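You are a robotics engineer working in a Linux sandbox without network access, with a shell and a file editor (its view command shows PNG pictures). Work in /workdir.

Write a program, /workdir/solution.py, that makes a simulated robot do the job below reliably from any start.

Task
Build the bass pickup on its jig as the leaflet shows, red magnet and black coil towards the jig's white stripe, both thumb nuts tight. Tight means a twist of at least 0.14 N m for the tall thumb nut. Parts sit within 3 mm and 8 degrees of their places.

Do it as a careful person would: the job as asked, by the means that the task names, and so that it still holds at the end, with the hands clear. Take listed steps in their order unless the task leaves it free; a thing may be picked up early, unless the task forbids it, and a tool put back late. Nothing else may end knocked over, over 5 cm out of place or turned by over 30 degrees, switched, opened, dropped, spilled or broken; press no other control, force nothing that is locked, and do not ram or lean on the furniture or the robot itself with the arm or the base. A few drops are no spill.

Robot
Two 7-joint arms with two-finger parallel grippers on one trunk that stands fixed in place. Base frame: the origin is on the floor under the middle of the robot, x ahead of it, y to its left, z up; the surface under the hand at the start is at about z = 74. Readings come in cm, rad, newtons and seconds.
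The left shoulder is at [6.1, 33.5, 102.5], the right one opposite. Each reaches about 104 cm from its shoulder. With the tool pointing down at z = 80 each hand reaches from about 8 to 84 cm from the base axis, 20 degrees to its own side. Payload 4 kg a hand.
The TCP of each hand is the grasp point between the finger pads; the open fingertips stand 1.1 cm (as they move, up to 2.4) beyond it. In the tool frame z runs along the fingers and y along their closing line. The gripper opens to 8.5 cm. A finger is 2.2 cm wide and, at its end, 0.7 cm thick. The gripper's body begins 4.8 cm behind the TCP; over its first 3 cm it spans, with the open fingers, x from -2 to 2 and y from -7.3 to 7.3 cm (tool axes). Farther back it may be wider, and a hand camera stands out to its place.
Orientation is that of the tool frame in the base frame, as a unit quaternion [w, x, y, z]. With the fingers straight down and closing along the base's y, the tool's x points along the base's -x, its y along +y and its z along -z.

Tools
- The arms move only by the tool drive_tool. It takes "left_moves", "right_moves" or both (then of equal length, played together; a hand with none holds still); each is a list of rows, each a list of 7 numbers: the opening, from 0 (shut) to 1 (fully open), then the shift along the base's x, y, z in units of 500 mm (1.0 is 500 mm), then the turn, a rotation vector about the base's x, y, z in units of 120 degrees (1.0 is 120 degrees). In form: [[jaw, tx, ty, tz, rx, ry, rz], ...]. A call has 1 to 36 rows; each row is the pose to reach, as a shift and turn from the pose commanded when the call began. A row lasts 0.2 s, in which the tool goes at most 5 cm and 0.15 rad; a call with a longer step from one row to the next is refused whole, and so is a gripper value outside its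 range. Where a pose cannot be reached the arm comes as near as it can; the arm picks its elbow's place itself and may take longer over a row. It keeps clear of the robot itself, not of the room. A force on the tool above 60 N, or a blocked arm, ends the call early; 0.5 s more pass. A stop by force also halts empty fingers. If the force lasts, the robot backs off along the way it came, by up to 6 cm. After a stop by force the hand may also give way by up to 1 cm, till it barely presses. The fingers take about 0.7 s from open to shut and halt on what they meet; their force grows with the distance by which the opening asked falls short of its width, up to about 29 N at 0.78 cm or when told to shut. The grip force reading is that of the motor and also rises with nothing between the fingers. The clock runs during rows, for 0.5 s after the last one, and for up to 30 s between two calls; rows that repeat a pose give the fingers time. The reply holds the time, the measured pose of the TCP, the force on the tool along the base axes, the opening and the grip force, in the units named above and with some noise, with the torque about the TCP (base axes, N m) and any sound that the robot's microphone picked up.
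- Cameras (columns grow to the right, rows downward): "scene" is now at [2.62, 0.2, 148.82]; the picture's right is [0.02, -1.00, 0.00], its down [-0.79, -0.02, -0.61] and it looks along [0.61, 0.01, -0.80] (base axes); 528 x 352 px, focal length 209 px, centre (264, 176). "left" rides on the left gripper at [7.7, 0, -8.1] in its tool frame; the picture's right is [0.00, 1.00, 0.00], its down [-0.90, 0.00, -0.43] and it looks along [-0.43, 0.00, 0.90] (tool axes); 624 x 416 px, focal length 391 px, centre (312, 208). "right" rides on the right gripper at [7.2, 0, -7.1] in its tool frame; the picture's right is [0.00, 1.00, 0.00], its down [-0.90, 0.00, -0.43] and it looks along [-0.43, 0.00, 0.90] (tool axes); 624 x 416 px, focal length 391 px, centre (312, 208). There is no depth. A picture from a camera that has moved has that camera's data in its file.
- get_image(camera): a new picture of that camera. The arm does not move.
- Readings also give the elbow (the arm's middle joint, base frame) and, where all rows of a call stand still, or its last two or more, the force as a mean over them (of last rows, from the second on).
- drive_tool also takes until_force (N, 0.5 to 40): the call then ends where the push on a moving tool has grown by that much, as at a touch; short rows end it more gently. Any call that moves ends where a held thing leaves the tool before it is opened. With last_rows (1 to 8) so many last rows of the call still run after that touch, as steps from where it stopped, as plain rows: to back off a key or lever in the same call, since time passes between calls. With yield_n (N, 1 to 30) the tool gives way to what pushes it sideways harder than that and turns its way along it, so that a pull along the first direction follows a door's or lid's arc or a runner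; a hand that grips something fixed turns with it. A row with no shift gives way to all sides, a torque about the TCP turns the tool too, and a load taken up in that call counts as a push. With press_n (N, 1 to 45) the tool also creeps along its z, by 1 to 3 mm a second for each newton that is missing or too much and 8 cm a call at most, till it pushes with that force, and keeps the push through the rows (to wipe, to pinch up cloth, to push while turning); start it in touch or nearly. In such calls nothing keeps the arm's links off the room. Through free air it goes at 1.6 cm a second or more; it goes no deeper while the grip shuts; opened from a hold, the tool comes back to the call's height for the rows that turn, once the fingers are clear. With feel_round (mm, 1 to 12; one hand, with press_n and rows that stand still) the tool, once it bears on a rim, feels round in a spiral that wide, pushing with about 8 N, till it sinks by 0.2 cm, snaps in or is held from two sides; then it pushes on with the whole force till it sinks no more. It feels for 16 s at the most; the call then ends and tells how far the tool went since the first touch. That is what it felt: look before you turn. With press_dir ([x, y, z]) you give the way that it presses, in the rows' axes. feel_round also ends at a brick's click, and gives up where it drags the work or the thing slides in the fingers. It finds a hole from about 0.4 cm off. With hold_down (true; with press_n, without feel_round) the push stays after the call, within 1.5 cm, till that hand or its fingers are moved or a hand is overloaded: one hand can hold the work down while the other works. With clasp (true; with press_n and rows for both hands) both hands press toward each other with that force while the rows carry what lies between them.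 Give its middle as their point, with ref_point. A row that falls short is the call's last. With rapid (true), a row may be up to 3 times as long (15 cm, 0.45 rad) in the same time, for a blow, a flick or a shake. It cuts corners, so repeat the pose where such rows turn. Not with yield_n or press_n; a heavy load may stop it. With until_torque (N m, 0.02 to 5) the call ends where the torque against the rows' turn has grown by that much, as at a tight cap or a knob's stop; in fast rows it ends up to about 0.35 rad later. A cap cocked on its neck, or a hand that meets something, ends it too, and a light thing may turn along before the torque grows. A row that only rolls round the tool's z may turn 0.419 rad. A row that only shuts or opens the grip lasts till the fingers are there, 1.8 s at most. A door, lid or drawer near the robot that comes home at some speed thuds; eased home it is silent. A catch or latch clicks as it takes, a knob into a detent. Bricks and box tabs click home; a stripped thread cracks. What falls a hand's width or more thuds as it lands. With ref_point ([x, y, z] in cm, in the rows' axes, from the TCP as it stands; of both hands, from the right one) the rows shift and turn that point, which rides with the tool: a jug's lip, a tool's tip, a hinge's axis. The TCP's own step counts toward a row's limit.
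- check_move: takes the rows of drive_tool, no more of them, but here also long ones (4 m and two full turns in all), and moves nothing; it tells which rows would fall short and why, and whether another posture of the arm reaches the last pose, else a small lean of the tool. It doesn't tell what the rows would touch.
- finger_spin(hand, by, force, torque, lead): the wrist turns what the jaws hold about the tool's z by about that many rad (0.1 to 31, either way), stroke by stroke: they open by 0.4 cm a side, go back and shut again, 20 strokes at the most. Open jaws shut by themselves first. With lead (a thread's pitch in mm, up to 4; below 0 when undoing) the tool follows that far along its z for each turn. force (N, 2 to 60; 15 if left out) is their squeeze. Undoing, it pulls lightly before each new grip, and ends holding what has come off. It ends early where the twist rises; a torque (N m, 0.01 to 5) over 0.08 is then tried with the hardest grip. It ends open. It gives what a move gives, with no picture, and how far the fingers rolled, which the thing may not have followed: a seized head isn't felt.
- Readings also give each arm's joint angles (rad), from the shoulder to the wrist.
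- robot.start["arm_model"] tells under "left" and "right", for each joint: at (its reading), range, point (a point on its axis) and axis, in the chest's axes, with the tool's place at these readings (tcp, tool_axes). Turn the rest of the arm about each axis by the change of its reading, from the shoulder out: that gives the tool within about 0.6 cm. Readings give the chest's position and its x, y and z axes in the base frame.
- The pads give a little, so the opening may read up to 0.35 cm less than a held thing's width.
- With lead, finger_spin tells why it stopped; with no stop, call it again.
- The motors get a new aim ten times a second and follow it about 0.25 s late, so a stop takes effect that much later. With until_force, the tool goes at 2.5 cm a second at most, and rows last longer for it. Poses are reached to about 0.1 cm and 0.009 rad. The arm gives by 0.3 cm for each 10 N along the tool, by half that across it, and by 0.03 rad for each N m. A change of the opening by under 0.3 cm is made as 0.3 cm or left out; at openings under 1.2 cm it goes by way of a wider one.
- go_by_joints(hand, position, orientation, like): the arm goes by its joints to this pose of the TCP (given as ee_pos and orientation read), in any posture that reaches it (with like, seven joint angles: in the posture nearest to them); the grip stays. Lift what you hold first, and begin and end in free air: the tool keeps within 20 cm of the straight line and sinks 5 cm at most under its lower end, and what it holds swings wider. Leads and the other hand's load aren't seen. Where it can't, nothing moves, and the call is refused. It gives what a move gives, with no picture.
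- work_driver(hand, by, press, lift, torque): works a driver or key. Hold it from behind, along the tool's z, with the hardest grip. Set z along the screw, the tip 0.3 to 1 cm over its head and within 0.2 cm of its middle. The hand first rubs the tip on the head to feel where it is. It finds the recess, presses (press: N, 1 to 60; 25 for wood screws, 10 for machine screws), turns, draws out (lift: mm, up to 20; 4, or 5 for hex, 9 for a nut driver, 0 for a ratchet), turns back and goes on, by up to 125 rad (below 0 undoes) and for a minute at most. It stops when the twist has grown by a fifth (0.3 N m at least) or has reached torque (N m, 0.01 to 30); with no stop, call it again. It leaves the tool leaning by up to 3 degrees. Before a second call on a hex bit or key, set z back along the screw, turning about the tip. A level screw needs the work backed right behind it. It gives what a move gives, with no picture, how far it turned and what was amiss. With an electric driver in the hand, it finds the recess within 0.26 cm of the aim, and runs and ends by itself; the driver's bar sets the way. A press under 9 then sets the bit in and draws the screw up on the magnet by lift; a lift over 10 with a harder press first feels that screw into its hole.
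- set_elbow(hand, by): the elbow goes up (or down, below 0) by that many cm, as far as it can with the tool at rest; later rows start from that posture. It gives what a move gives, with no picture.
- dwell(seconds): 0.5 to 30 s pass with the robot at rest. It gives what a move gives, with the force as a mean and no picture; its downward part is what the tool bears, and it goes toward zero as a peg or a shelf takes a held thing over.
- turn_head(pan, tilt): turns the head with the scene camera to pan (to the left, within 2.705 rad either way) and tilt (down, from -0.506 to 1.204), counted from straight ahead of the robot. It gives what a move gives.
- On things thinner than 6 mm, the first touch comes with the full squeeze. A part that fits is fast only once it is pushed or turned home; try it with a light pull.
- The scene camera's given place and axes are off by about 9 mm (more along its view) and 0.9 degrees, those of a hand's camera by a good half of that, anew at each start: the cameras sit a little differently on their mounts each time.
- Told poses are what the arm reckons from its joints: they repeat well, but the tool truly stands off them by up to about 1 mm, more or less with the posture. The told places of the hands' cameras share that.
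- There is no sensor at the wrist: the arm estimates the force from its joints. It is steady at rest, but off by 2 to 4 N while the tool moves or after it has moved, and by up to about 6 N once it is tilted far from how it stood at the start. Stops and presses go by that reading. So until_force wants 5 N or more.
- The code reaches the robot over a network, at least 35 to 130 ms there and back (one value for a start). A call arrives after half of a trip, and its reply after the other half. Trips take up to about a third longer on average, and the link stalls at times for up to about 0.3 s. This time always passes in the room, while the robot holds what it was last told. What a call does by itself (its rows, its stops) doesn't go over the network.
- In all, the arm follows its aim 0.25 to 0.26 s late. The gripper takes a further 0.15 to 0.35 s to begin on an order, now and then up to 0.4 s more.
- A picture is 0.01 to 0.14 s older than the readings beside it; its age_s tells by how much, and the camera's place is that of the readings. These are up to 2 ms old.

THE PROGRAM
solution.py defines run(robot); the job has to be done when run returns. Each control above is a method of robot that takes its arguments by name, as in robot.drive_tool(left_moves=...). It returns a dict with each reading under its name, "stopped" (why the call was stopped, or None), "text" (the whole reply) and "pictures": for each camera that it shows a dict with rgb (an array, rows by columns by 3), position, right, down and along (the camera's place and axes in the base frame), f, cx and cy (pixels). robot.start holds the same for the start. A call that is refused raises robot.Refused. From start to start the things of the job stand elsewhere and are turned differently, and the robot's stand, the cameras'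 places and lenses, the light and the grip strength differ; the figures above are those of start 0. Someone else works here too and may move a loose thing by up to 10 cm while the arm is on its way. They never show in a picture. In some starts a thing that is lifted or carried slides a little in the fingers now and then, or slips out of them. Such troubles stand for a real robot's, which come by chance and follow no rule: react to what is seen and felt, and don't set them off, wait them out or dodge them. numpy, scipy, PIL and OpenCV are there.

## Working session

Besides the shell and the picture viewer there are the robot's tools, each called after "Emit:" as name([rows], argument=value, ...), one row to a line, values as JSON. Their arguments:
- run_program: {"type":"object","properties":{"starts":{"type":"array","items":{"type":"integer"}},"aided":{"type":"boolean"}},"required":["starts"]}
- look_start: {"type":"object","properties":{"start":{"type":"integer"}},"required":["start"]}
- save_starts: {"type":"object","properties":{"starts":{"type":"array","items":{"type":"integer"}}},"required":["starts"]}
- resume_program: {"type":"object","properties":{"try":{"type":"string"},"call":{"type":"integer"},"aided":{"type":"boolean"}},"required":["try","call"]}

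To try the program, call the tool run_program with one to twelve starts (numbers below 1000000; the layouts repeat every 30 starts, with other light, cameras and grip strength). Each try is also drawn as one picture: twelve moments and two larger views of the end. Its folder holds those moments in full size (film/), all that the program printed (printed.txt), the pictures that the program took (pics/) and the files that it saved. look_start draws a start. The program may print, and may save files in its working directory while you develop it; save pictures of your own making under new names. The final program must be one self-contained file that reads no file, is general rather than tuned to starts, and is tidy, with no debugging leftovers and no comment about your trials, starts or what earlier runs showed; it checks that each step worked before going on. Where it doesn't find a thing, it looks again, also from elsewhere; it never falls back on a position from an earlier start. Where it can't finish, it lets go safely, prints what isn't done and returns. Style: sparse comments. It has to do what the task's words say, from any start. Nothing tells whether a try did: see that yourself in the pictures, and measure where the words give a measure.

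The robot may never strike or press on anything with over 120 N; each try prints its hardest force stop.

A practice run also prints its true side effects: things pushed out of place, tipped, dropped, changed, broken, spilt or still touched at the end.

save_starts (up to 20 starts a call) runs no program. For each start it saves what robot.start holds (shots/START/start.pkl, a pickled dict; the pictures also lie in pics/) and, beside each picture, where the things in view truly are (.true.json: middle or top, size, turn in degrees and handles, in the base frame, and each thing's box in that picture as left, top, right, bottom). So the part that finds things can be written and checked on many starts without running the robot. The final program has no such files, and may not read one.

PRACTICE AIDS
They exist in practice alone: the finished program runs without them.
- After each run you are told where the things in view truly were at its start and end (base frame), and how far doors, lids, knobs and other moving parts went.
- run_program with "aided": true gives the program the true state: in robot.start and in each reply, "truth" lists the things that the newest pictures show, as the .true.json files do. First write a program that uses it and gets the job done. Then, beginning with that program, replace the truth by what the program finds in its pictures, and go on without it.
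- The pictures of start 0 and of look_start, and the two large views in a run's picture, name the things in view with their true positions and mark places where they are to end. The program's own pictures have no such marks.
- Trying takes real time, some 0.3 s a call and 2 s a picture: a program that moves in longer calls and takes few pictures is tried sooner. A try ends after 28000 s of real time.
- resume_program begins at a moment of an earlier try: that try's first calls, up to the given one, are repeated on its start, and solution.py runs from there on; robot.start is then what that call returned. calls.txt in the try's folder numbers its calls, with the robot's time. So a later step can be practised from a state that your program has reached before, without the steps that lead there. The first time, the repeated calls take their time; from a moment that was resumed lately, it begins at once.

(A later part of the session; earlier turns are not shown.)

View /tmp/mont0.png

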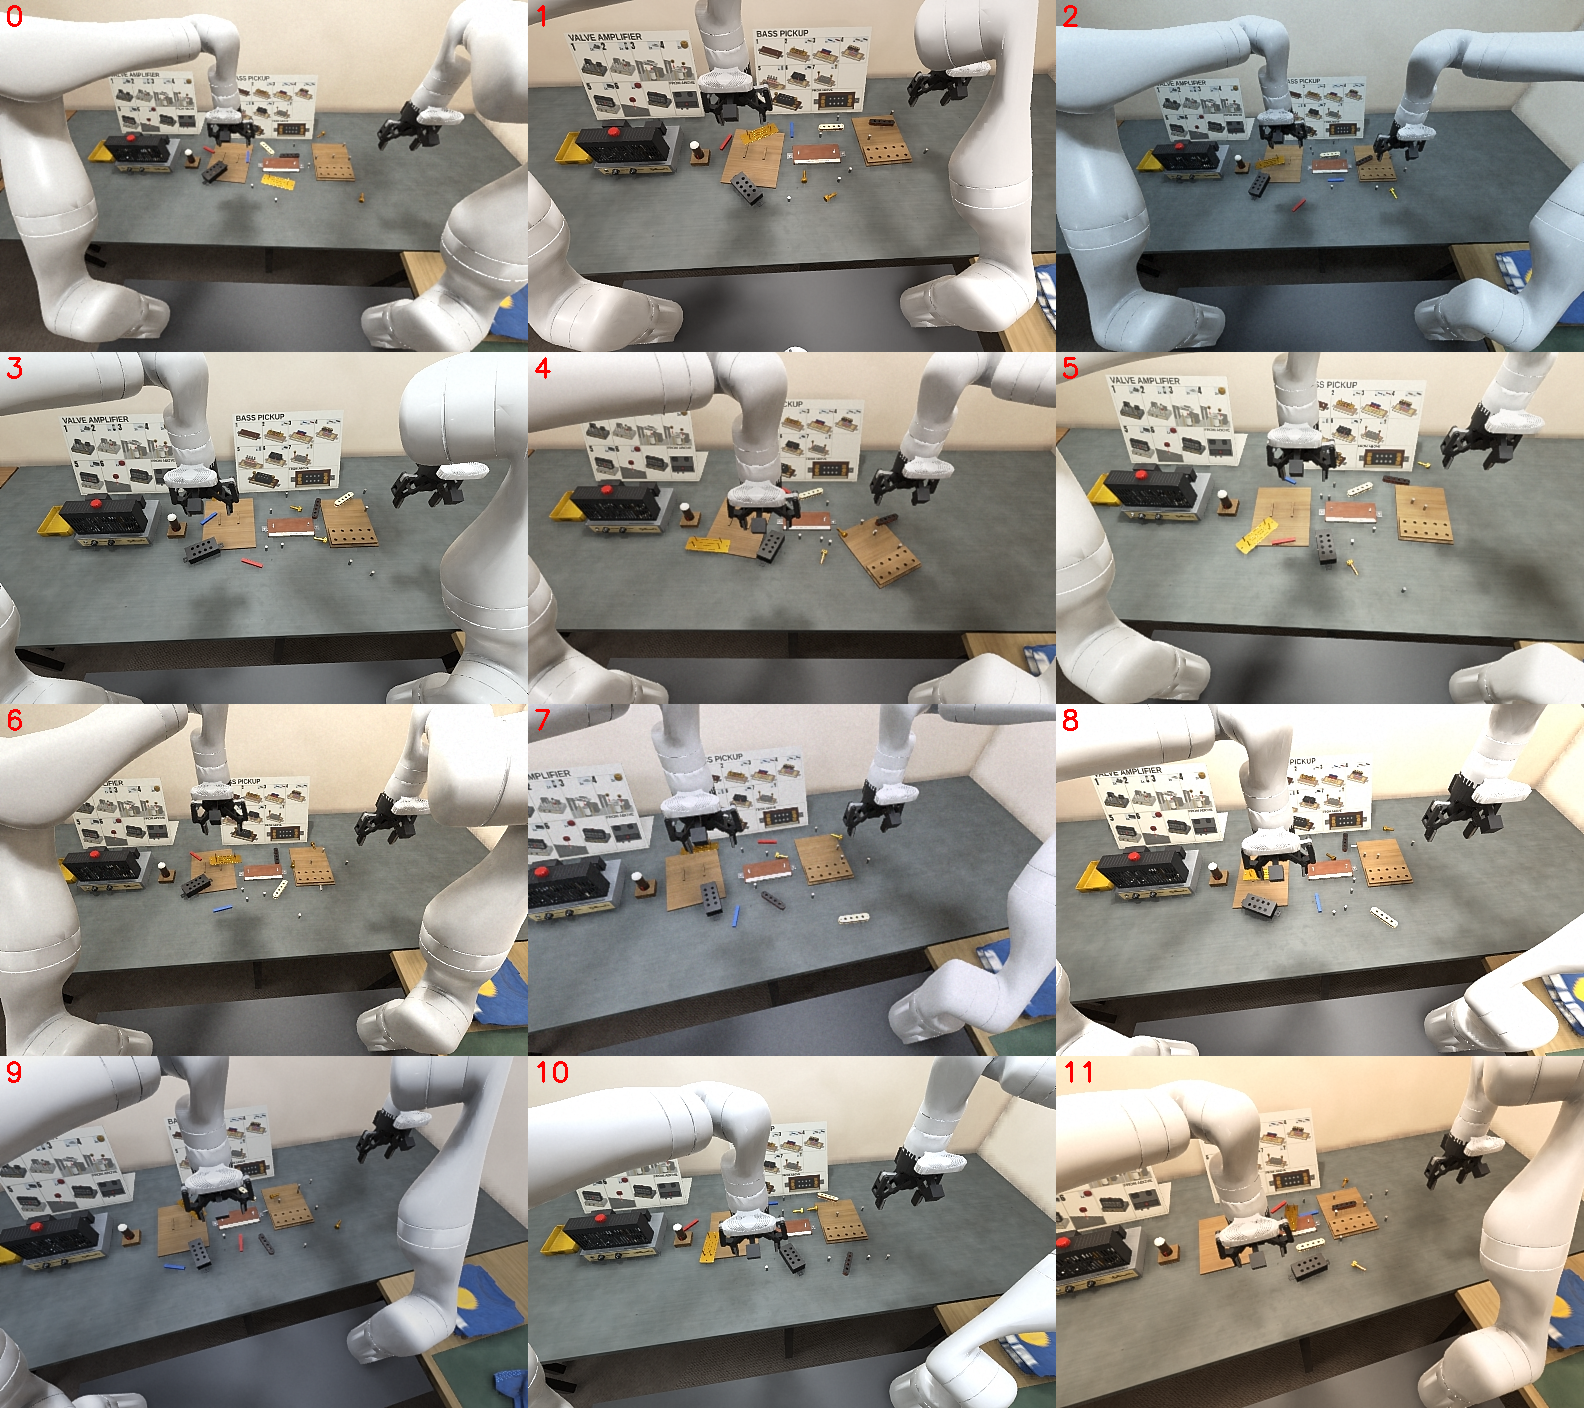

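```bash
cd /workdir; tail -n +120 /tmp/layouts.txt
```

```text
    pickup cover [56.0, 17.9, 76.4] y30 t0
    pole piece [71.2, -13.2, 75.2] y-104 t0; [70.1, -9.3, 75.2] y27 t0; [69.2, -0.8, 75.2] y-180 t0; [43.4, -1.6, 75.2] y-62 t0; [74.3, -12.8, 75.2] y100 t0; [58.1, -47.0, 75.2] y59 t0; [73.2, -21.3, 75.2] y148 t0
    pole piece board [63.6, -32.5, 74.8] y-90 t0
    red bar magnet [36.5, -5.5, 74.5] y-152 t0
    tall thumb nut [71.9, -45.7, 74.8] y79 t82; [72.1, -17.1, 74.8] y-162 t82
start 13
    black coil [57.5, -42.6, 74.7] y176 t0
    blue bar magnet [67.9, 11.6, 75.3] y-44 t0
    brass base plate [49.1, -0.1, 75.6] y-155 t0
    cream coil [39.2, -22.4, 74.7] y14 t0
    pickup cover [46.0, 22.8, 76.1] y-143 t4
    pole piece [64.2, 6.0, 75.2] y-147 t0; [71.8, -14.2, 75.2] y-36 t0; [51.7, -8.7, 75.2] y170 t0; [47.8, -36.4, 75.2] y46 t0; [79.8, -2.7, 75.2] y154 t0; [77.7, 1.6, 75.2] y-132 t0; [57.0, -12.8, 75.2] y103 t0
    pole piece board [70.7, -28.8, 74.8] y-96 t0
    red bar magnet [58.3, -3.3, 74.5] y5 t0
    tall thumb nut [79.5, -7.7, 74.8] y-37 t82; [67.2, -37.9, 75.2] y-97 t95
start 14
    black coil [40.4, -46.5, 74.7] y19 t0
    blue bar magnet [77.3, -6.6, 74.5] y-114 t0
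    brass base plate [66.4, 2.6, 77.0] y-85 t1
    cream coil [74.1, -17.4, 74.7] y83 t0
    pickup cover [37.2, 2.0, 75.6] y-87 t0
    pole piece [46.2, -2.4, 75.2] y113 t0; [55.3, -46.3, 75.2] y121 t0; [54.0, -7.0, 75.2] y-114 t0; [44.0, -29.4, 75.2] y-10 t0; [68.7, -31.5, 76.0] y-68 t0; [50.9, -16.1, 75.2] y-8 t0; [65.7, -28.1, 76.0] y164 t0; [69.0, -12.0, 75.2] y118 t0
    red bar magnet [54.7, 10.8, 75.3] y123 t0
    tall thumb nut [80.2, -37.2, 74.8] y43 t82; [63.4, -48.6, 74.8] y108 t82
start 15
    black coil [65.4, -46.8, 74.7] y142 t0
    blue bar magnet [71.2, 20.9, 75.1] y-30 t10
    brass base plate [75.2, 23.4, 75.6] y133 t0
    cream coil [74.4, -36.3, 75.5] y155 t0
    pickup cover [52.7, 10.6, 76.4] y89 t0
    pole piece [68.7, -14.5, 75.2] y142 t0; [42.6, -9.2, 75.2] y-75 t0; [65.6, -38.2, 76.0] y-161 t0; [70.3, -10.2, 75.2] y-52 t0; [43.2, -34.2, 75.2] y49 t0; [61.8, -32.8, 76.0] y-134 t0; [43.2, -24.5, 75.2] y-172 t0; [65.7, -27.5, 76.0] y-41 t0
    red bar magnet [75.0, -0.7, 74.5] y-29 t0
    tall thumb nut [60.5, -20.1, 75.6] y-171 t98; [50.3, -17.2, 74.8] y129 t82
start 16
    black coil [64.7, -18.0, 75.4] y120 t9
    blue bar magnet [71.6, -4.8, 74.5] y-26 t0
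    brass base plate [70.8, 15.7, 76.2] y111 t8
    cream coil [34.6, -33.6, 74.7] y96 t0
    pickup cover [44.0, 16.9, 76.3] y124 t7
    pole piece [54.7, -17.7, 74.5] y25 t90; [66.1, -41.9, 75.2] y-166 t0; [74.6, -25.8, 75.2] y-154 t0; [69.7, -25.6, 76.0] y30 t0; [61.9, -31.2, 76.0] y-146 t0; [46.8, -4.0, 75.2] y-120 t0; [72.6, -18.2, 75.2] y116 t0; [63.1, -6.1, 75.2] y-64 t0
    red bar magnet [58.1, 29.5, 74.5] y173 t90
    tall thumb nut [42.0, -19.0, 74.8] y170 t82; [53.5, -43.3, 74.8] y-71 t82
start 17
    black coil [40.6, -34.5, 74.7] y36 t0
    blue bar magnet [50.5, -7.7, 74.5] y-117 t0
    brass base plate [60.4, 16.4, 76.8] y16 t10
    cream coil [72.1, -12.4, 74.7] y61 t0
    pickup cover [74.4, 24.9, 76.3] y87 t8
    pole piece [70.3, 1.0, 75.2] y-4 t0; [66.1, 5.8, 75.2] y32 t0; [47.7, -15.5, 75.2] y159 t0; [54.6, 2.1, 75.2] y131 t0; [66.5, -17.7, 75.2] y65 t0; [51.9, -13.5, 75.2] y-7 t0; [59.3, -42.5, 75.2] y-99 t0; [54.6, -2.0, 75.2] y-28 t0
    red bar magnet [75.0, -0.8, 74.5] y-125 t0
    tall thumb nut [70.0, -35.8, 75.6] y141 t82; [41.9, -8.3, 74.8] y114 t82
start 18
    black coil [48.9, -46.8, 74.7] y129 t0
    blue bar magnet [53.0, -24.8, 74.5] y-70 t0
    brass base plate [77.2, 17.0, 75.6] y172 t0
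    cover board [63.7, 7.0, 74.7] y-101 t0
    cream coil [77.9, -28.1, 75.3] y-156 t13
    pickup cover [46.4, 8.1, 76.1] y33 t4
    pole piece [75.0, -19.5, 75.2] y111 t0; [83.6, -37.2, 75.2] y-16 t0; [49.2, -10.5, 75.2] y-118 t0; [76.3, -40.8, 76.0] y-113 t0; [66.0, -48.9, 75.2] y-102 t0; [59.0, -15.1, 75.2] y73 t0; [64.1, -51.9, 75.2] y90 t0
    red bar magnet [80.6, -9.4, 74.5] y38 t0
    tall thumb nut [64.6, -28.0, 75.2] y114 t94; [44.1, -27.7, 74.8] y101 t82
start 19
    black coil [47.2, -16.2, 75.1] y-105 t30
    blue bar magnet [72.0, -6.7, 74.5] y-27 t0
    brass base plate [52.4, 10.0, 76.8] y102 t7
    burnt valve [56.6, 35.5, 79.1] y-90 t0
    cover board [52.0, 16.4, 74.7] y-84 t0
    cream coil [64.0, -20.2, 75.5] y85 t0
    pickup cover [36.6, 20.4, 76.1] y121 t6
    pole piece [46.5, -4.6, 75.2] y28 t0; [46.7, -8.2, 75.2] y-34 t0; [67.4, -27.4, 76.0] y-153 t0; [41.6, -41.2, 75.2] y-55 t0; [60.4, -17.7, 75.2] y94 t0; [43.0, -30.6, 75.2] y-171 t0
    red bar magnet [63.9, 8.7, 75.3] y72 t0
    tall thumb nut [43.1, 1.2, 74.8] y-65 t82; [72.8, -20.2, 74.8] y37 t82
start 20
    black coil [58.1, -44.4, 74.7] y-134 t0
    blue bar magnet [41.2, 0.0, 74.5] y-106 t0
    brass base plate [58.7, 8.1, 77.0] y95 t1
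    cream coil [71.9, -21.2, 75.1] y-80 t30
    pickup cover [43.2, 18.9, 76.2] y-63 t8
    pole piece [59.9, -31.1, 76.0] y130 t0; [43.3, -39.7, 75.2] y-135 t0; [63.6, -10.7, 75.2] y106 t0; [73.6, -33.4, 75.2] y-175 t0; [65.7, -2.5, 75.2] y111 t0; [56.5, -27.6, 76.0] y-41 t0; [43.1, -36.4, 75.2] y-35 t0
    pole piece board [58.8, -26.9, 74.8] y-93 t0
    red bar magnet [64.1, 33.9, 74.5] y-120 t0
    tall thumb nut [40.7, -31.1, 74.8] y123 t82; [71.0, -3.0, 74.8] y-14 t82
start 21
    black coil [44.5, -9.5, 74.7] y55 t0
    blue bar magnet [78.6, 18.8, 74.5] y-145 t0
    brass base plate [40.6, 13.4, 75.6] y81 t0
    cover board [58.1, 11.5, 74.7] y-90 t0
    cream coil [64.3, -21.7, 75.2] y-62 t7
    pickup cover [55.7, 17.7, 76.4] y25 t0
    pole piece [51.9, -20.5, 75.2] y-99 t0; [49.1, -2.3, 75.2] y52 t0; [64.1, -2.0, 75.2] y172 t0; [74.0, -30.0, 75.2] y174 t0; [38.6, -10.9, 75.2] y106 t0; [61.4, -42.2, 74.5] y-179 t90
    pole piece board [58.6, -32.5, 74.8] y-90 t0
    red bar magnet [71.3, 2.7, 75.1] y131 t12
    tall thumb nut [66.1, -44.5, 74.8] y86 t82; [76.1, -37.0, 74.8] y9 t82
start 22
    black coil [75.4, -9.3, 74.7] y96 t0
    blue bar magnet [77.2, 26.1, 74.5] y96 t0
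    brass base plate [61.7, 22.1, 76.9] y-145 t7
    cream coil [65.2, -26.1, 75.5] y-24 t0
    pickup cover [43.9, 20.2, 76.2] y131 t6
    pole piece [48.3, -42.0, 75.2] y148 t0; [40.2, -30.3, 75.2] y4 t0; [79.1, -29.1, 75.2] y-143 t0; [66.6, -41.6, 75.2] y-136 t0; [70.0, 0.2, 75.2] y-94 t0; [43.1, -11.1, 75.2] y-106 t0; [69.8, -35.8, 76.0] y-1 t0
    pole piece board [63.6, -27.5, 74.8] y-90 t0
    red bar magnet [75.8, 3.2, 74.5] y-13 t0
    tall thumb nut [46.7, -9.3, 74.8] y174 t82; [79.0, -36.1, 74.8] y52 t82
start 23
    black coil [44.9, -48.4, 74.7] y149 t0
    blue bar magnet [63.7, 19.8, 75.3] y-75 t0
    brass base plate [61.9, -7.8, 76.8] y172 t0
    cream coil [65.2, -40.5, 75.5] y-100 t0
    pickup cover [48.6, 3.5, 76.4] y6 t0
    pole piece [52.7, -13.3, 75.2] y85 t0; [73.6, -7.4, 75.2] y-46 t0; [50.2, -19.7, 75.2] y-57 t0; [74.3, -33.5, 76.0] y-150 t0; [70.0, -41.6, 75.2] y-103 t0; [65.5, 0.3, 74.5] y-5 t90; [72.0, -17.2, 75.2] y-57 t0; [71.6, -44.5, 75.2] y171 t0
    red bar magnet [75.9, 6.7, 74.5] y-124 t0
    tall thumb nut [39.6, -9.1, 74.8] y124 t82; [47.0, -13.5, 74.8] y121 t82
start 24
    black coil [83.0, -28.4, 75.2] y-93 t15
    blue bar magnet [81.4, 13.7, 75.0] y-134 t13
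    brass base plate [73.7, 15.7, 77.0] y63 t9
    cream coil [68.3, -26.4, 75.5] y112 t0
    pickup cover [54.9, 11.2, 76.3] y21 t5
    pole piece [70.0, -18.6, 76.0] y169 t0; [45.8, -35.5, 75.2] y110 t0; [69.6, -36.0, 74.5] y6 t90; [73.8, -9.6, 75.2] y-112 t0; [59.3, -12.3, 75.2] y91 t0; [58.1, -8.8, 75.2] y170 t0; [50.3, -27.5, 75.2] y-115 t0; [79.8, -13.1, 75.2] y128 t0
    red bar magnet [80.8, -4.7, 74.5] y123 t0
    tall thumb nut [59.6, -42.3, 74.8] y133 t82; [49.2, 1.3, 74.8] y157 t82
start 25
    black coil [74.1, -9.5, 74.7] y173 t0
    blue bar magnet [40.8, 0.8, 74.5] y-105 t0
    brass base plate [54.6, 12.8, 76.4] y-3 t0
    cream coil [72.0, -51.3, 74.7] y-57 t0
    pickup cover [44.0, -19.1, 75.6] y69 t0
    pole piece [70.1, -21.1, 75.2] y-13 t0; [65.5, -48.0, 75.2] y-129 t0; [76.7, -20.8, 75.2] y-85 t0; [68.4, -14.3, 75.2] y-40 t0; [53.6, -23.3, 75.2] y89 t0; [53.2, -19.0, 75.2] y-116 t0; [68.0, -34.8, 76.0] y-94 t0; [72.7, -16.3, 75.2] y69 t0
    red bar magnet [77.7, 0.0, 75.2] y-46 t13
    tall thumb nut [38.3, -40.1, 74.8] y-4 t82; [48.1, -42.4, 74.8] y-58 t82
start 26
    black coil [63.8, -16.6, 75.1] y-8 t21
    blue bar magnet [75.9, -0.1, 74.5] y42 t0
    brass base plate [58.2, 25.3, 76.4] y0 t6
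    cream coil [77.0, -9.0, 74.7] y58 t0
    pickup cover [60.3, 11.7, 76.4] y-88 t0
    pole piece [67.2, -23.8, 76.0] y-106 t0; [58.3, -2.7, 75.2] y-162 t0; [61.7, -0.7, 75.2] y-27 t0; [51.2, -25.5, 75.2] y88 t0; [78.7, -23.3, 76.0] y-105 t0; [71.0, -39.6, 75.2] y-135 t0; [60.3, -12.6, 75.2] y-127 t0; [46.9, -11.9, 75.2] y-178 t0
    red bar magnet [67.4, 12.8, 75.3] y92 t0
    tall thumb nut [78.8, -17.2, 75.2] y123 t71; [52.0, -7.7, 74.8] y-162 t82
start 27
    black coil [70.2, -25.8, 75.2] y66 t6
    blue bar magnet [71.1, -11.4, 74.5] y-100 t0
    brass base plate [50.9, -11.9, 75.6] y-107 t0
    cream coil [42.2, -39.9, 74.7] y176 t0
    pickup cover [43.1, 8.1, 76.3] y-47 t6
    pole piece [81.8, -41.0, 75.2] y-79 t0; [54.3, -24.7, 75.2] y-13 t0; [45.1, -22.6, 75.2] y151 t0; [64.3, -52.8, 75.2] y30 t0; [66.3, -45.6, 76.0] y-102 t0; [78.0, -26.1, 75.2] y-167 t0; [68.2, -51.0, 75.2] y-125 t0; [44.3, -32.3, 75.2] y-174 t0
    red bar magnet [78.9, 9.9, 74.5] y-12 t0
    tall thumb nut [63.4, -32.8, 75.6] y-108 t82; [77.8, -17.4, 74.8] y-39 t82
start 28
    black coil [36.6, -18.3, 74.7] y164 t0
    blue bar magnet [64.2, -17.8, 74.5] y-108 t0
    brass base plate [73.0, 19.2, 75.6] y-92 t0
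    cream coil [49.7, -11.3, 74.7] y94 t0
    pickup cover [48.3, -0.1, 76.4] y-19 t0
    pole piece [46.9, -26.5, 75.2] y-169 t0; [68.3, -33.1, 76.0] y-89 t0; [68.5, -26.9, 75.2] y37 t0; [60.1, -47.3, 76.0] y109 t0; [68.2, -8.3, 75.2] y126 t0; [68.9, -11.3, 75.2] y-162 t0; [47.0, -42.0, 74.5] y98 t90
    pole piece board [59.8, -39.7, 74.8] y-86 t0
    red bar magnet [54.4, 17.7, 75.0] y-60 t9
    tall thumb nut [60.7, -55.4, 74.8] y-70 t82; [54.8, -30.8, 75.2] y132 t95
start 29
    black coil [66.3, -35.3, 75.5] y-113 t0
    blue bar magnet [76.1, 6.8, 74.5] y-44 t0
    brass base plate [53.9, 8.9, 76.4] y0 t0
    cover board [55.5, 15.8, 74.7] y-95 t0
    cream coil [74.7, -5.4, 74.7] y164 t0
    pickup cover [44.0, 25.5, 76.3] y119 t6
    pole piece [47.8, -7.9, 75.2] y145 t0; [49.1, -11.2, 75.2] y156 t0; [53.7, -1.5, 75.2] y99 t0; [74.7, -27.1, 76.0] y-172 t0; [50.6, -5.0, 75.2] y111 t0; [46.1, -0.3, 75.2] y159 t0; [53.4, -15.3, 75.2] y-108 t0
    red bar magnet [62.5, 16.2, 75.3] y-7 t0
    tall thumb nut [51.0, -26.5, 75.2] y168 t94; [72.1, -40.1, 75.6] y-2 t81
```

View /tmp/mont12.png

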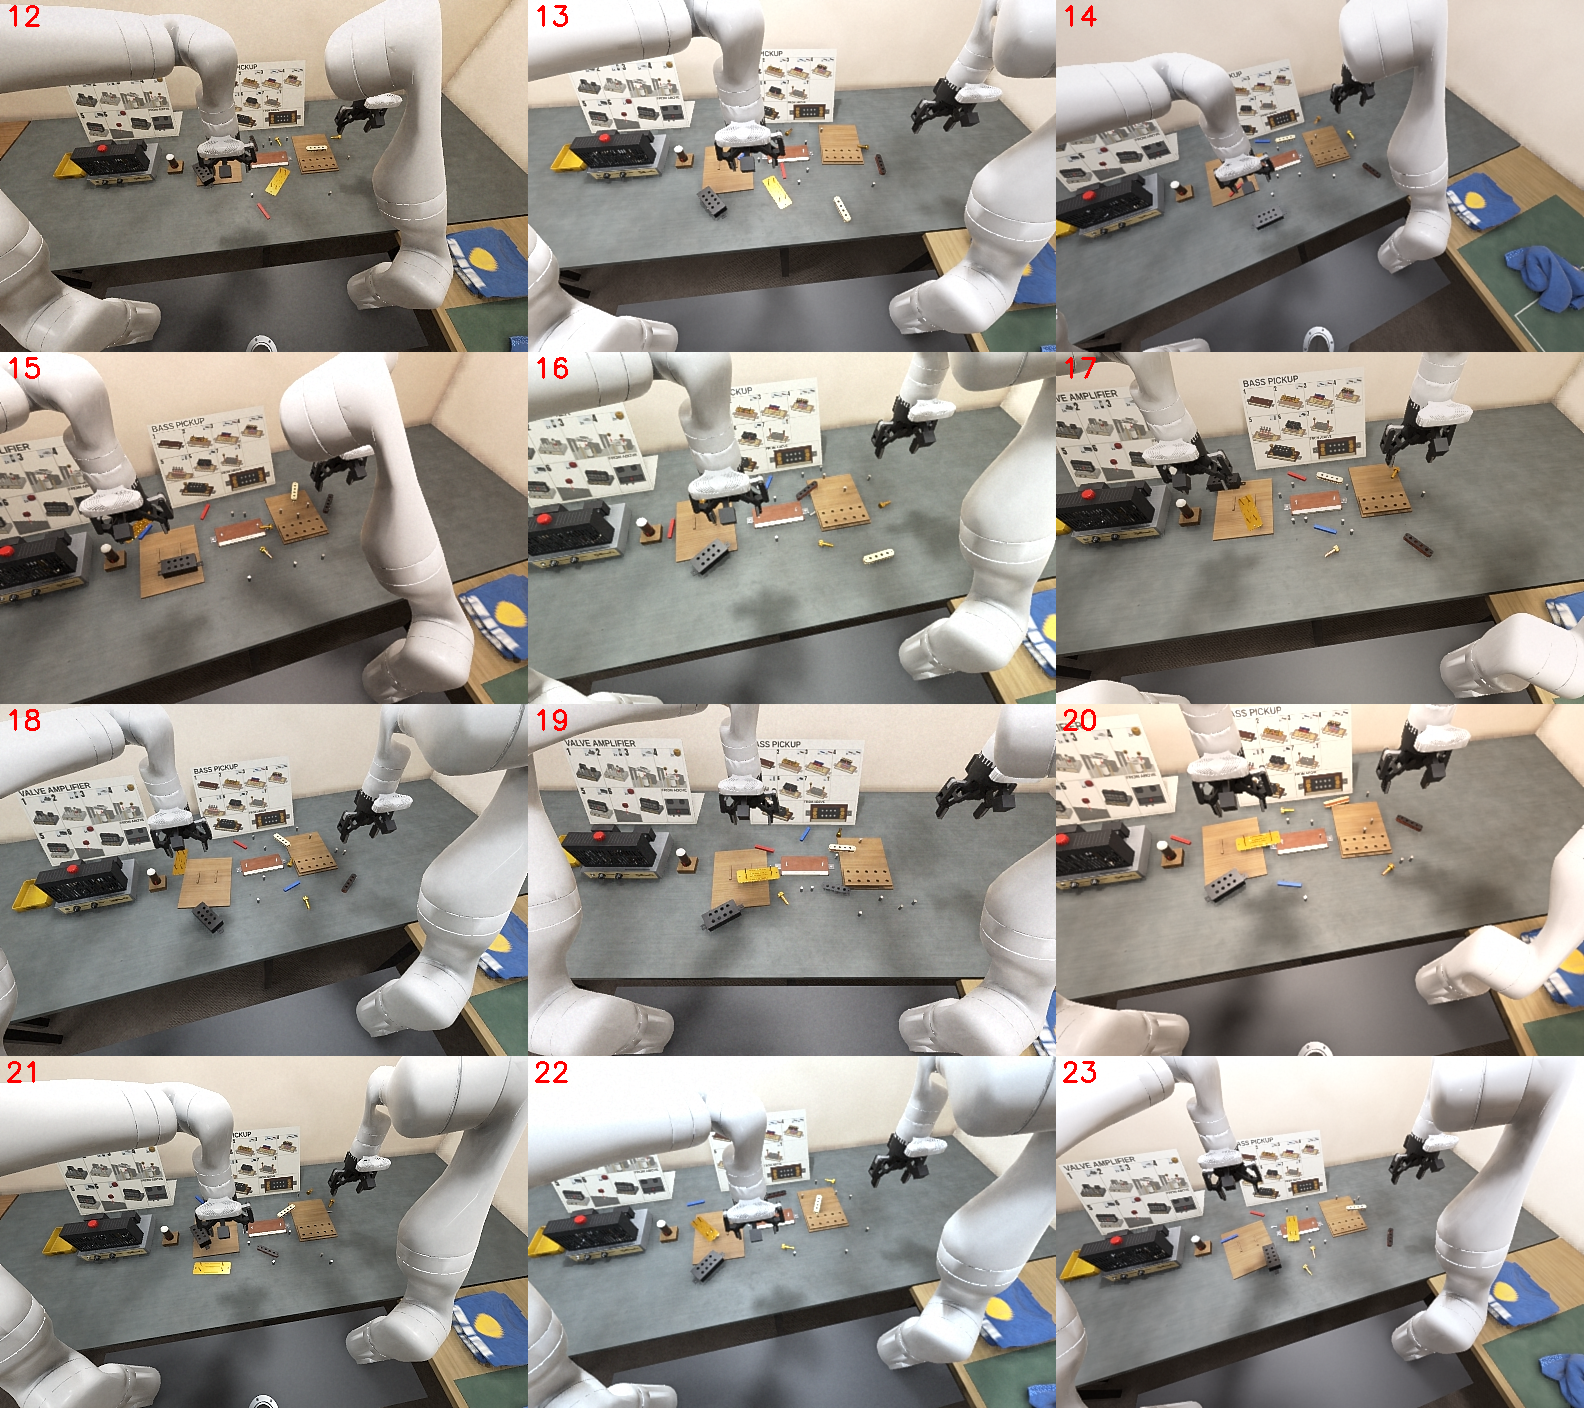

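View /tmp/mont24.png

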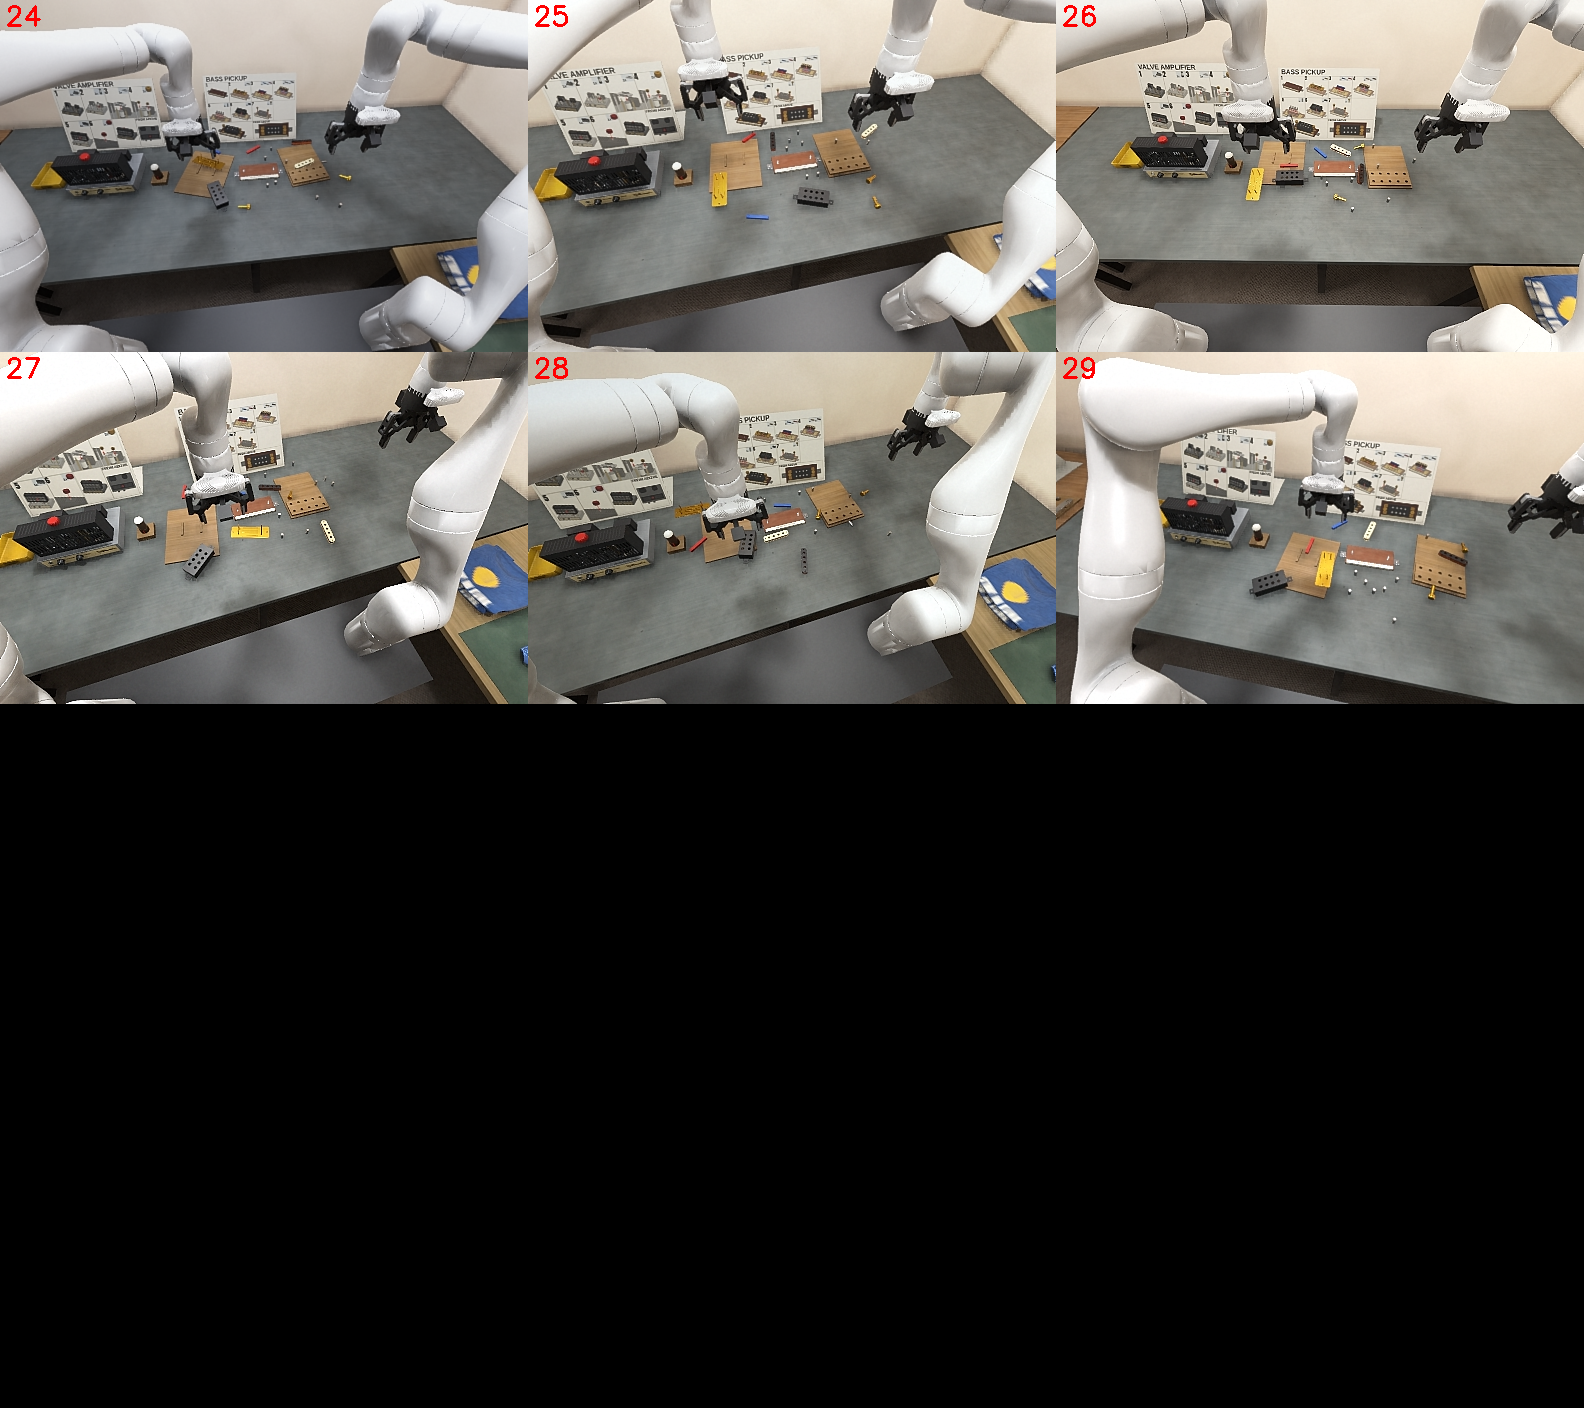

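```bash
cd /workdir; cat > /tmp/a.py <<'E'
import pickle, numpy as np
d=pickle.load(open('shots/1/start.pkl','rb'))
p=d['pictures']['scene']
def hit(u,v,z=74):
    r=p['along']+p['right']*(u-p['cx'])/p['f']+p['down']*(v-p['cy'])/p['f']
    return p['position']+r*(z-p['position'][2])/r[2]
for uv in [(226,113),(333,113),(290,153),(268,160),(312,160)]: print(uv,hit(*uv))
for z in (85,90,95,100): print(z,hit(228,27,z),hit(338,27,z))
E
python3 /tmp/a.py
mkdir -p dev; cat > dev/base0.py <<'E'
import numpy as np, cv2, pickle, time
from scipy.spatial.transform import Rotation as Rot
DOWN=np.diag([-1.,1.,-1.])
def Rz(a): return Rot.from_rotvec([0,0,a]).as_matrix()
def quat(q): return Rot.from_quat([q[1],q[2],q[3],q[0]]).as_matrix()
def unit(v): v=np.asarray(v,float); return v/np.linalg.norm(v)
class Arm:
    def __init__(s,robot,side):
        s.r=robot; s.side=side; s.last=robot.start; s.jaw=1.0
    def pose(s): return np.array(s.last[s.side+'_ee_pos']), quat(s.last[s.side+'_orientation'])
    def go(s,p,R=None,jaw=None,step=4.0,**kw):
        if jaw is not None: s.jaw=jaw
        p0,R0=s.pose()
        if R is None: R=R0
        d=np.asarray(p,float)-p0; w=Rot.from_matrix(R@R0.T).as_rotvec()
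        n=int(max(1,np.ceil(np.linalg.norm(d)/step),np.ceil(np.linalg.norm(w)/0.14)))
        rows=[[s.jaw,*(d*k/n/50),*(w*k/n/np.radians(120))] for k in range(1,n+1)]
        rows=[[float(x) for x in r] for r in rows]
        s.last=s.r.drive_tool(**{s.side+'_moves':rows[:36]},**kw)
        if n>36: return s.go(p,R)
        return s.last
    def look(s):
        s.last=s.r.get_image(camera=s.side); return s.last
CAMP={'left':np.array([7.7,0,-8.1]),'right':np.array([7.2,0,-7.1])}
CAMR=np.array([[0,1,0],[-0.902,0,-0.432],[-0.432,0,0.902]]).T
def campose(side,pos,target,downhint):
    a=unit(np.array(target,float)-pos); r=unit(np.cross(downhint,a)); d=np.cross(a,r)
    R=np.column_stack([r,d,a])@CAMR.T
    R=Rot.from_matrix(R).as_matrix()
    return np.array(pos)-R@CAMP[side],R
E
cat dev/base0.py > solution.py; cat >> solution.py <<'E'
def run(robot):
    L=Arm(robot,'left'); Rr=Arm(robot,'right')
    L.go([45,40,105])
    out=[]
    t=time.time()
    for pos,tg in [((62,-8,104),(93,-8,86)),((74,0,100),(94,0,92)),((74,-16,100),(94,-16,92)),((72,0,95),(91,0,82)),((72,-16,95),(91,-16,82))]:
        p,R=campose('right',np.array(pos,float),tg,[1,0,0.3])
        r=Rr.go(p,R); print(p,r['text'],list(r['pictures']))
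        r=Rr.look(); print(r['text'],list(r.keys())); out.append(r)
    pickle.dump(out,open('leaf.pkl','wb'))
E
```

```text
(226, 113) [77.10224991 12.1925742  74.        ]
(333, 113) [ 75.49865963 -30.7690281   74.        ]
(290, 153) [ 56.28092478 -11.70272163  74.        ]
(268, 160) [53.50340296 -3.62621354 74.        ]
(312, 160) [ 52.9212492  -19.22262769  74.        ]
85 [119.58994969  11.60604232  85.        ] [117.73627104 -38.05564873  85.        ]
90 [110.24789019  10.66270563  90.        ] [108.5413289  -35.05758137  90.        ]
95 [100.90583069   9.71936893  95.        ] [ 99.34638675 -32.05951401  95.        ]
100 [ 91.5637712    8.77603224 100.        ] [ 90.1514446  -29.06144665 100.        ]
```

```bash
cd /workdir; cat dev/base0.py > solution.py; cat >> solution.py <<'E'
def run(robot):
    L=Arm(robot,'left'); Rr=Arm(robot,'right')
    L.go([45,40,105])
    out=[]
    for pos,tg in [((58,-9,102),(83,-9,86)),((70,1,99),(85,1,91)),((70,-10,99),(85,-10,91)),((70,-20,99),(85,-20,91)),((66,1,92),(80,1,81)),((66,-10,92),(80,-10,81)),((66,-20,92),(80,-20,81))]:
        p,R=campose('right',np.array(pos,float),tg,[1,0,0.3])
        r=Rr.go(p,R); print(p,r['text'],list(r['pictures']))
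        r=Rr.look(); out.append(r)
    print(r['text'],list(r.keys()))
    pickle.dump(out,open('leaf.pkl','wb'))
E
```

```text
(no output)
```

Emit:
run_program(starts=[1], aided=true)

```text
start 1: the program crashed; ended at 6 s after 3 calls; force stops 0; side effects: none; picture: runs/004_start1/film.png
truly, at the start (base frame, cm): brass base plate middle [67.1, 9.8, 76.4], turned 114.0 degrees; red bar magnet middle [63.6, 22.2, 74.5], turned -25.0 degrees; black coil middle [70.1, -38.0, 75.5], turned 84.0 degrees; pole piece middle [48.8, -22.0, 75.2], turned 113.0 degrees; pole piece middle [45.1, -17.5, 75.2], turned -12.0 degrees; pole piece middle [55.8, -51.0, 75.2], turned -52.0 degrees; pole piece middle [75.4, -43.5, 75.2], turned -112.0 degrees; blue bar magnet middle [68.8, -2.7, 74.5], turned -2.0 degrees; cream coil middle [69.1, -18.1, 74.7], turned 90.0 degrees; pole piece middle [38.6, -0.3, 75.2], turned 113.0 degrees; pole piece middle [65.1, -13.4, 75.2], turned 121.0 degrees; pole piece middle [62.5, -31.3, 76.0], turned -87.0 degrees; pole piece middle [73.5, -21.2, 75.2], turned 165.0 degrees; pickup cover middle [42.6, 13.4, 76.2], turned -140.0 degrees; tall thumb nut middle [39.2, -14.0, 74.8], turned -59.0 degrees; tall thumb nut middle [47.2, -5.9, 74.8], turned 73.0 degrees
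truly, at the end (base frame, cm): brass base plate middle [67.1, 9.8, 76.4], turned 114.0 degrees; red bar magnet middle [63.6, 22.2, 74.5], turned -25.0 degrees; pole piece middle [48.8, -22.0, 75.2], turned 113.0 degrees; pole piece middle [45.1, -17.5, 75.2], turned -12.0 degrees; blue bar magnet middle [68.8, -2.7, 74.5], turned -2.0 degrees; cream coil middle [69.1, -18.1, 74.7], turned 90.0 degrees; pole piece middle [38.6, -0.3, 75.2], turned 113.0 degrees; pole piece middle [65.1, -13.4, 75.2], turned 121.0 degrees; pole piece middle [73.5, -21.2, 75.2], turned 165.0 degrees; pickup cover middle [42.6, 13.4, 76.2], turned -140.0 degrees; tall thumb nut middle [39.2, -14.0, 74.8], turned -59.0 degrees; tall thumb nut middle [47.2, -5.9, 74.8], turned 73.0 degrees; red cage nut middle [55.4, 51.2, 91.0], turned -90.0 degrees; new valve middle [55.4, 44.7, 83.6], turned -90.0 degrees; valve cage middle [55.4, 51.2, 84.7], turned -90.0 degrees; leaflet middle [87.0, -11.0, 87.3], turned -90.0 degrees
[67.8601963  -9.         99.75800782] time: 5.5
left_ee_pos: [45.01, 39.9, 104.97]
left_orientation: [0.0, 0.0, 1.0, 0.0]
left_force: [0.5, -2.6, -1.1]
left_torque: [0.26, 0.06, -0.01]
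left_finger_gap: 8.53
left_gripper_force: 0.0
left_joint angles: [-0.822, 0.33, -0.88, 1.576, 0.258, 1.356, 3.054]
left_elbow: [14.4, 43.21, 142.4]
right_ee_pos: [67.94, -8.99, 99.74]
right_orientation: [0.273, 0.002, 0.962, 0.0]
right_force: [-0.3, -2.3, 0.3]
right_torque: [0.15, -0.13, 0.27]
right_finger_gap: 8.53
right_gripper_force: 0.1
right_joint angles: [1.115, 0.831, 1.264, 1.426, -0.88, 0.899, -2.971]
right_elbow: [20.68, -5.11, 130.41]
right joints allow a turn about the tool's z of: [0.175, -6.283]
chest position: [0.02, -0.01, 102.48]
chest axes: [[1.0, 0.0, -0.0001], [0.0, 1.0, 0.0], [0.0001, 0.0, 1.0]]
head pan, tilt: [-0.038, 1.025] []
Traceback (most recent call last):
  File "solution.py", line 37, in run
    r=Rr.go(p,R); print(p,r['text'],list(r['pictures']))
  File "solution.py", line 13, in go
    p0,R0=s.pose()
          ~~~~~~^^
  File "solution.py", line 10, in pose
    def pose(s): return np.array(s.last[s.side+'_ee_pos']), quat(s.last[s.side+'_orientation'])
                                 ~~~~~~^^^^^^^^^^^^^^^^^^
KeyError: 'right_ee_pos'
```

```bash
cd /workdir; sed -i 's/s.last=s.r.get_image(camera=s.side); return s.last/return s.r.get_image(camera=s.side)/' dev/base0.py solution.py; sed -i "s/print(p,r\['text'\],list(r\['pictures'\]))/print(p,r['right_ee_pos'],r['stopped'])/" solution.py; ls -R runs/004_start1 | head -40
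```

```text
runs/004_start1:
calls.txt
film
film.png
pics
printed.txt
solution.py

runs/004_start1/film:
00_0s.png
01_0s.png
02_0s.png
03_5s.png
04_5s.png
05_5s.png
06_5s.png
07_5s.png
08_5s.png
09_6s.png
10_6s.png
11_6s.png

runs/004_start1/pics:
000_left.json
000_left.png
000_right.json
000_right.png
000_scene.json
000_scene.png
004_right.json
004_right.png
```

Emit:
run_program(starts=[1], aided=true)

```text
start 1: the program ran to its end; ended at 14 s after 15 calls; force stops 0; side effects: none; picture: runs/005_start1/film.png
truly, at the start (base frame, cm): brass base plate middle [67.1, 9.8, 76.4], turned 114.0 degrees; red bar magnet middle [63.6, 22.2, 74.5], turned -25.0 degrees; black coil middle [70.1, -38.0, 75.5], turned 84.0 degrees; pole piece middle [48.8, -22.0, 75.2], turned 113.0 degrees; pole piece middle [45.1, -17.5, 75.2], turned -12.0 degrees; pole piece middle [55.8, -51.0, 75.2], turned -52.0 degrees; pole piece middle [75.4, -43.5, 75.2], turned -112.0 degrees; blue bar magnet middle [68.8, -2.7, 74.5], turned -2.0 degrees; cream coil middle [69.1, -18.1, 74.7], turned 90.0 degrees; pole piece middle [38.6, -0.3, 75.2], turned 113.0 degrees; pole piece middle [65.1, -13.4, 75.2], turned 121.0 degrees; pole piece middle [62.5, -31.3, 76.0], turned -87.0 degrees; pole piece middle [73.5, -21.2, 75.2], turned 165.0 degrees; pickup cover middle [42.6, 13.4, 76.2], turned -140.0 degrees; tall thumb nut middle [39.2, -14.0, 74.8], turned -59.0 degrees; tall thumb nut middle [47.2, -5.9, 74.8], turned 73.0 degrees
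truly, at the end (base frame, cm): brass base plate middle [67.1, 9.8, 76.4], turned 114.0 degrees; red bar magnet middle [63.6, 22.2, 74.5], turned -25.0 degrees; black coil middle [70.1, -38.0, 75.5], turned 84.0 degrees; pole piece middle [48.8, -22.0, 75.2], turned 113.0 degrees; pole piece middle [45.1, -17.5, 75.2], turned -12.0 degrees; blue bar magnet middle [68.8, -2.7, 74.5], turned -2.0 degrees; cream coil middle [69.1, -18.1, 74.7], turned 90.0 degrees; pole piece middle [38.6, -0.3, 75.2], turned 113.0 degrees; pole piece middle [65.1, -13.4, 75.2], turned 121.0 degrees; pole piece middle [73.5, -21.2, 75.2], turned 165.0 degrees; pickup cover middle [42.6, 13.4, 76.2], turned -140.0 degrees; tall thumb nut middle [39.2, -14.0, 74.8], turned -59.0 degrees; tall thumb nut middle [47.2, -5.9, 74.8], turned 73.0 degrees; leaflet middle [87.0, -11.0, 87.3], turned -90.0 degrees; red cage nut middle [55.4, 51.2, 91.0], turned -90.0 degrees; new valve middle [55.4, 44.7, 83.6], turned -90.0 degrees
[67.8601963  -9.         99.75800782] [67.94, -8.99, 99.74] None
[80.00689457  1.         97.54670684] [76.8, -1.6, 98.04] None
[ 80.00689457 -10.          97.54670684] [79.95, -10.15, 97.68] None
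[ 80.00689457 -20.          97.54670684] [80.05, -19.87, 97.51] None
[75.5978084   1.         88.81690812] [76.26, -2.51, 90.26] None
[ 75.5978084  -10.          88.81690812] [75.62, -9.99, 88.78] None
[ 75.5978084  -20.          88.81690812] [75.58, -20.0, 88.91] None
taken ['stopped', 'text', 'taken', 'truth', 'pictures']
```

```bash
cd /workdir; ls runs/005_start1 runs/005_start1/pics; python3 -c "
import pickle,cv2,numpy as np
o=pickle.load(open('runs/005_start1/leaf.pkl','rb'))
ims=[r['pictures']['right']['rgb'][::-1,::-1,::-1] for r in o]
cv2.imwrite('/tmp/l0.png',cv2.resize(ims[0],None,fx=2,fy=2,interpolation=cv2.INTER_CUBIC))
cv2.imwrite('/tmp/l1.png',np.vstack([np.hstack(ims[1:4]),np.hstack(ims[4:7])]))
"
```

```text
runs/005_start1:
calls.txt
film
film.png
leaf.pkl
pics
printed.txt
solution.py

runs/005_start1/pics:
000_left.json
000_left.png
000_right.json
000_right.png
000_scene.json
000_scene.png
004_right.json
004_right.png
006_right.json
006_right.png
008_right.json
008_right.png
010_right.json
010_right.png
013_right.json
013_right.png
015_right.json
015_right.png
017_right.json
017_right.png
```

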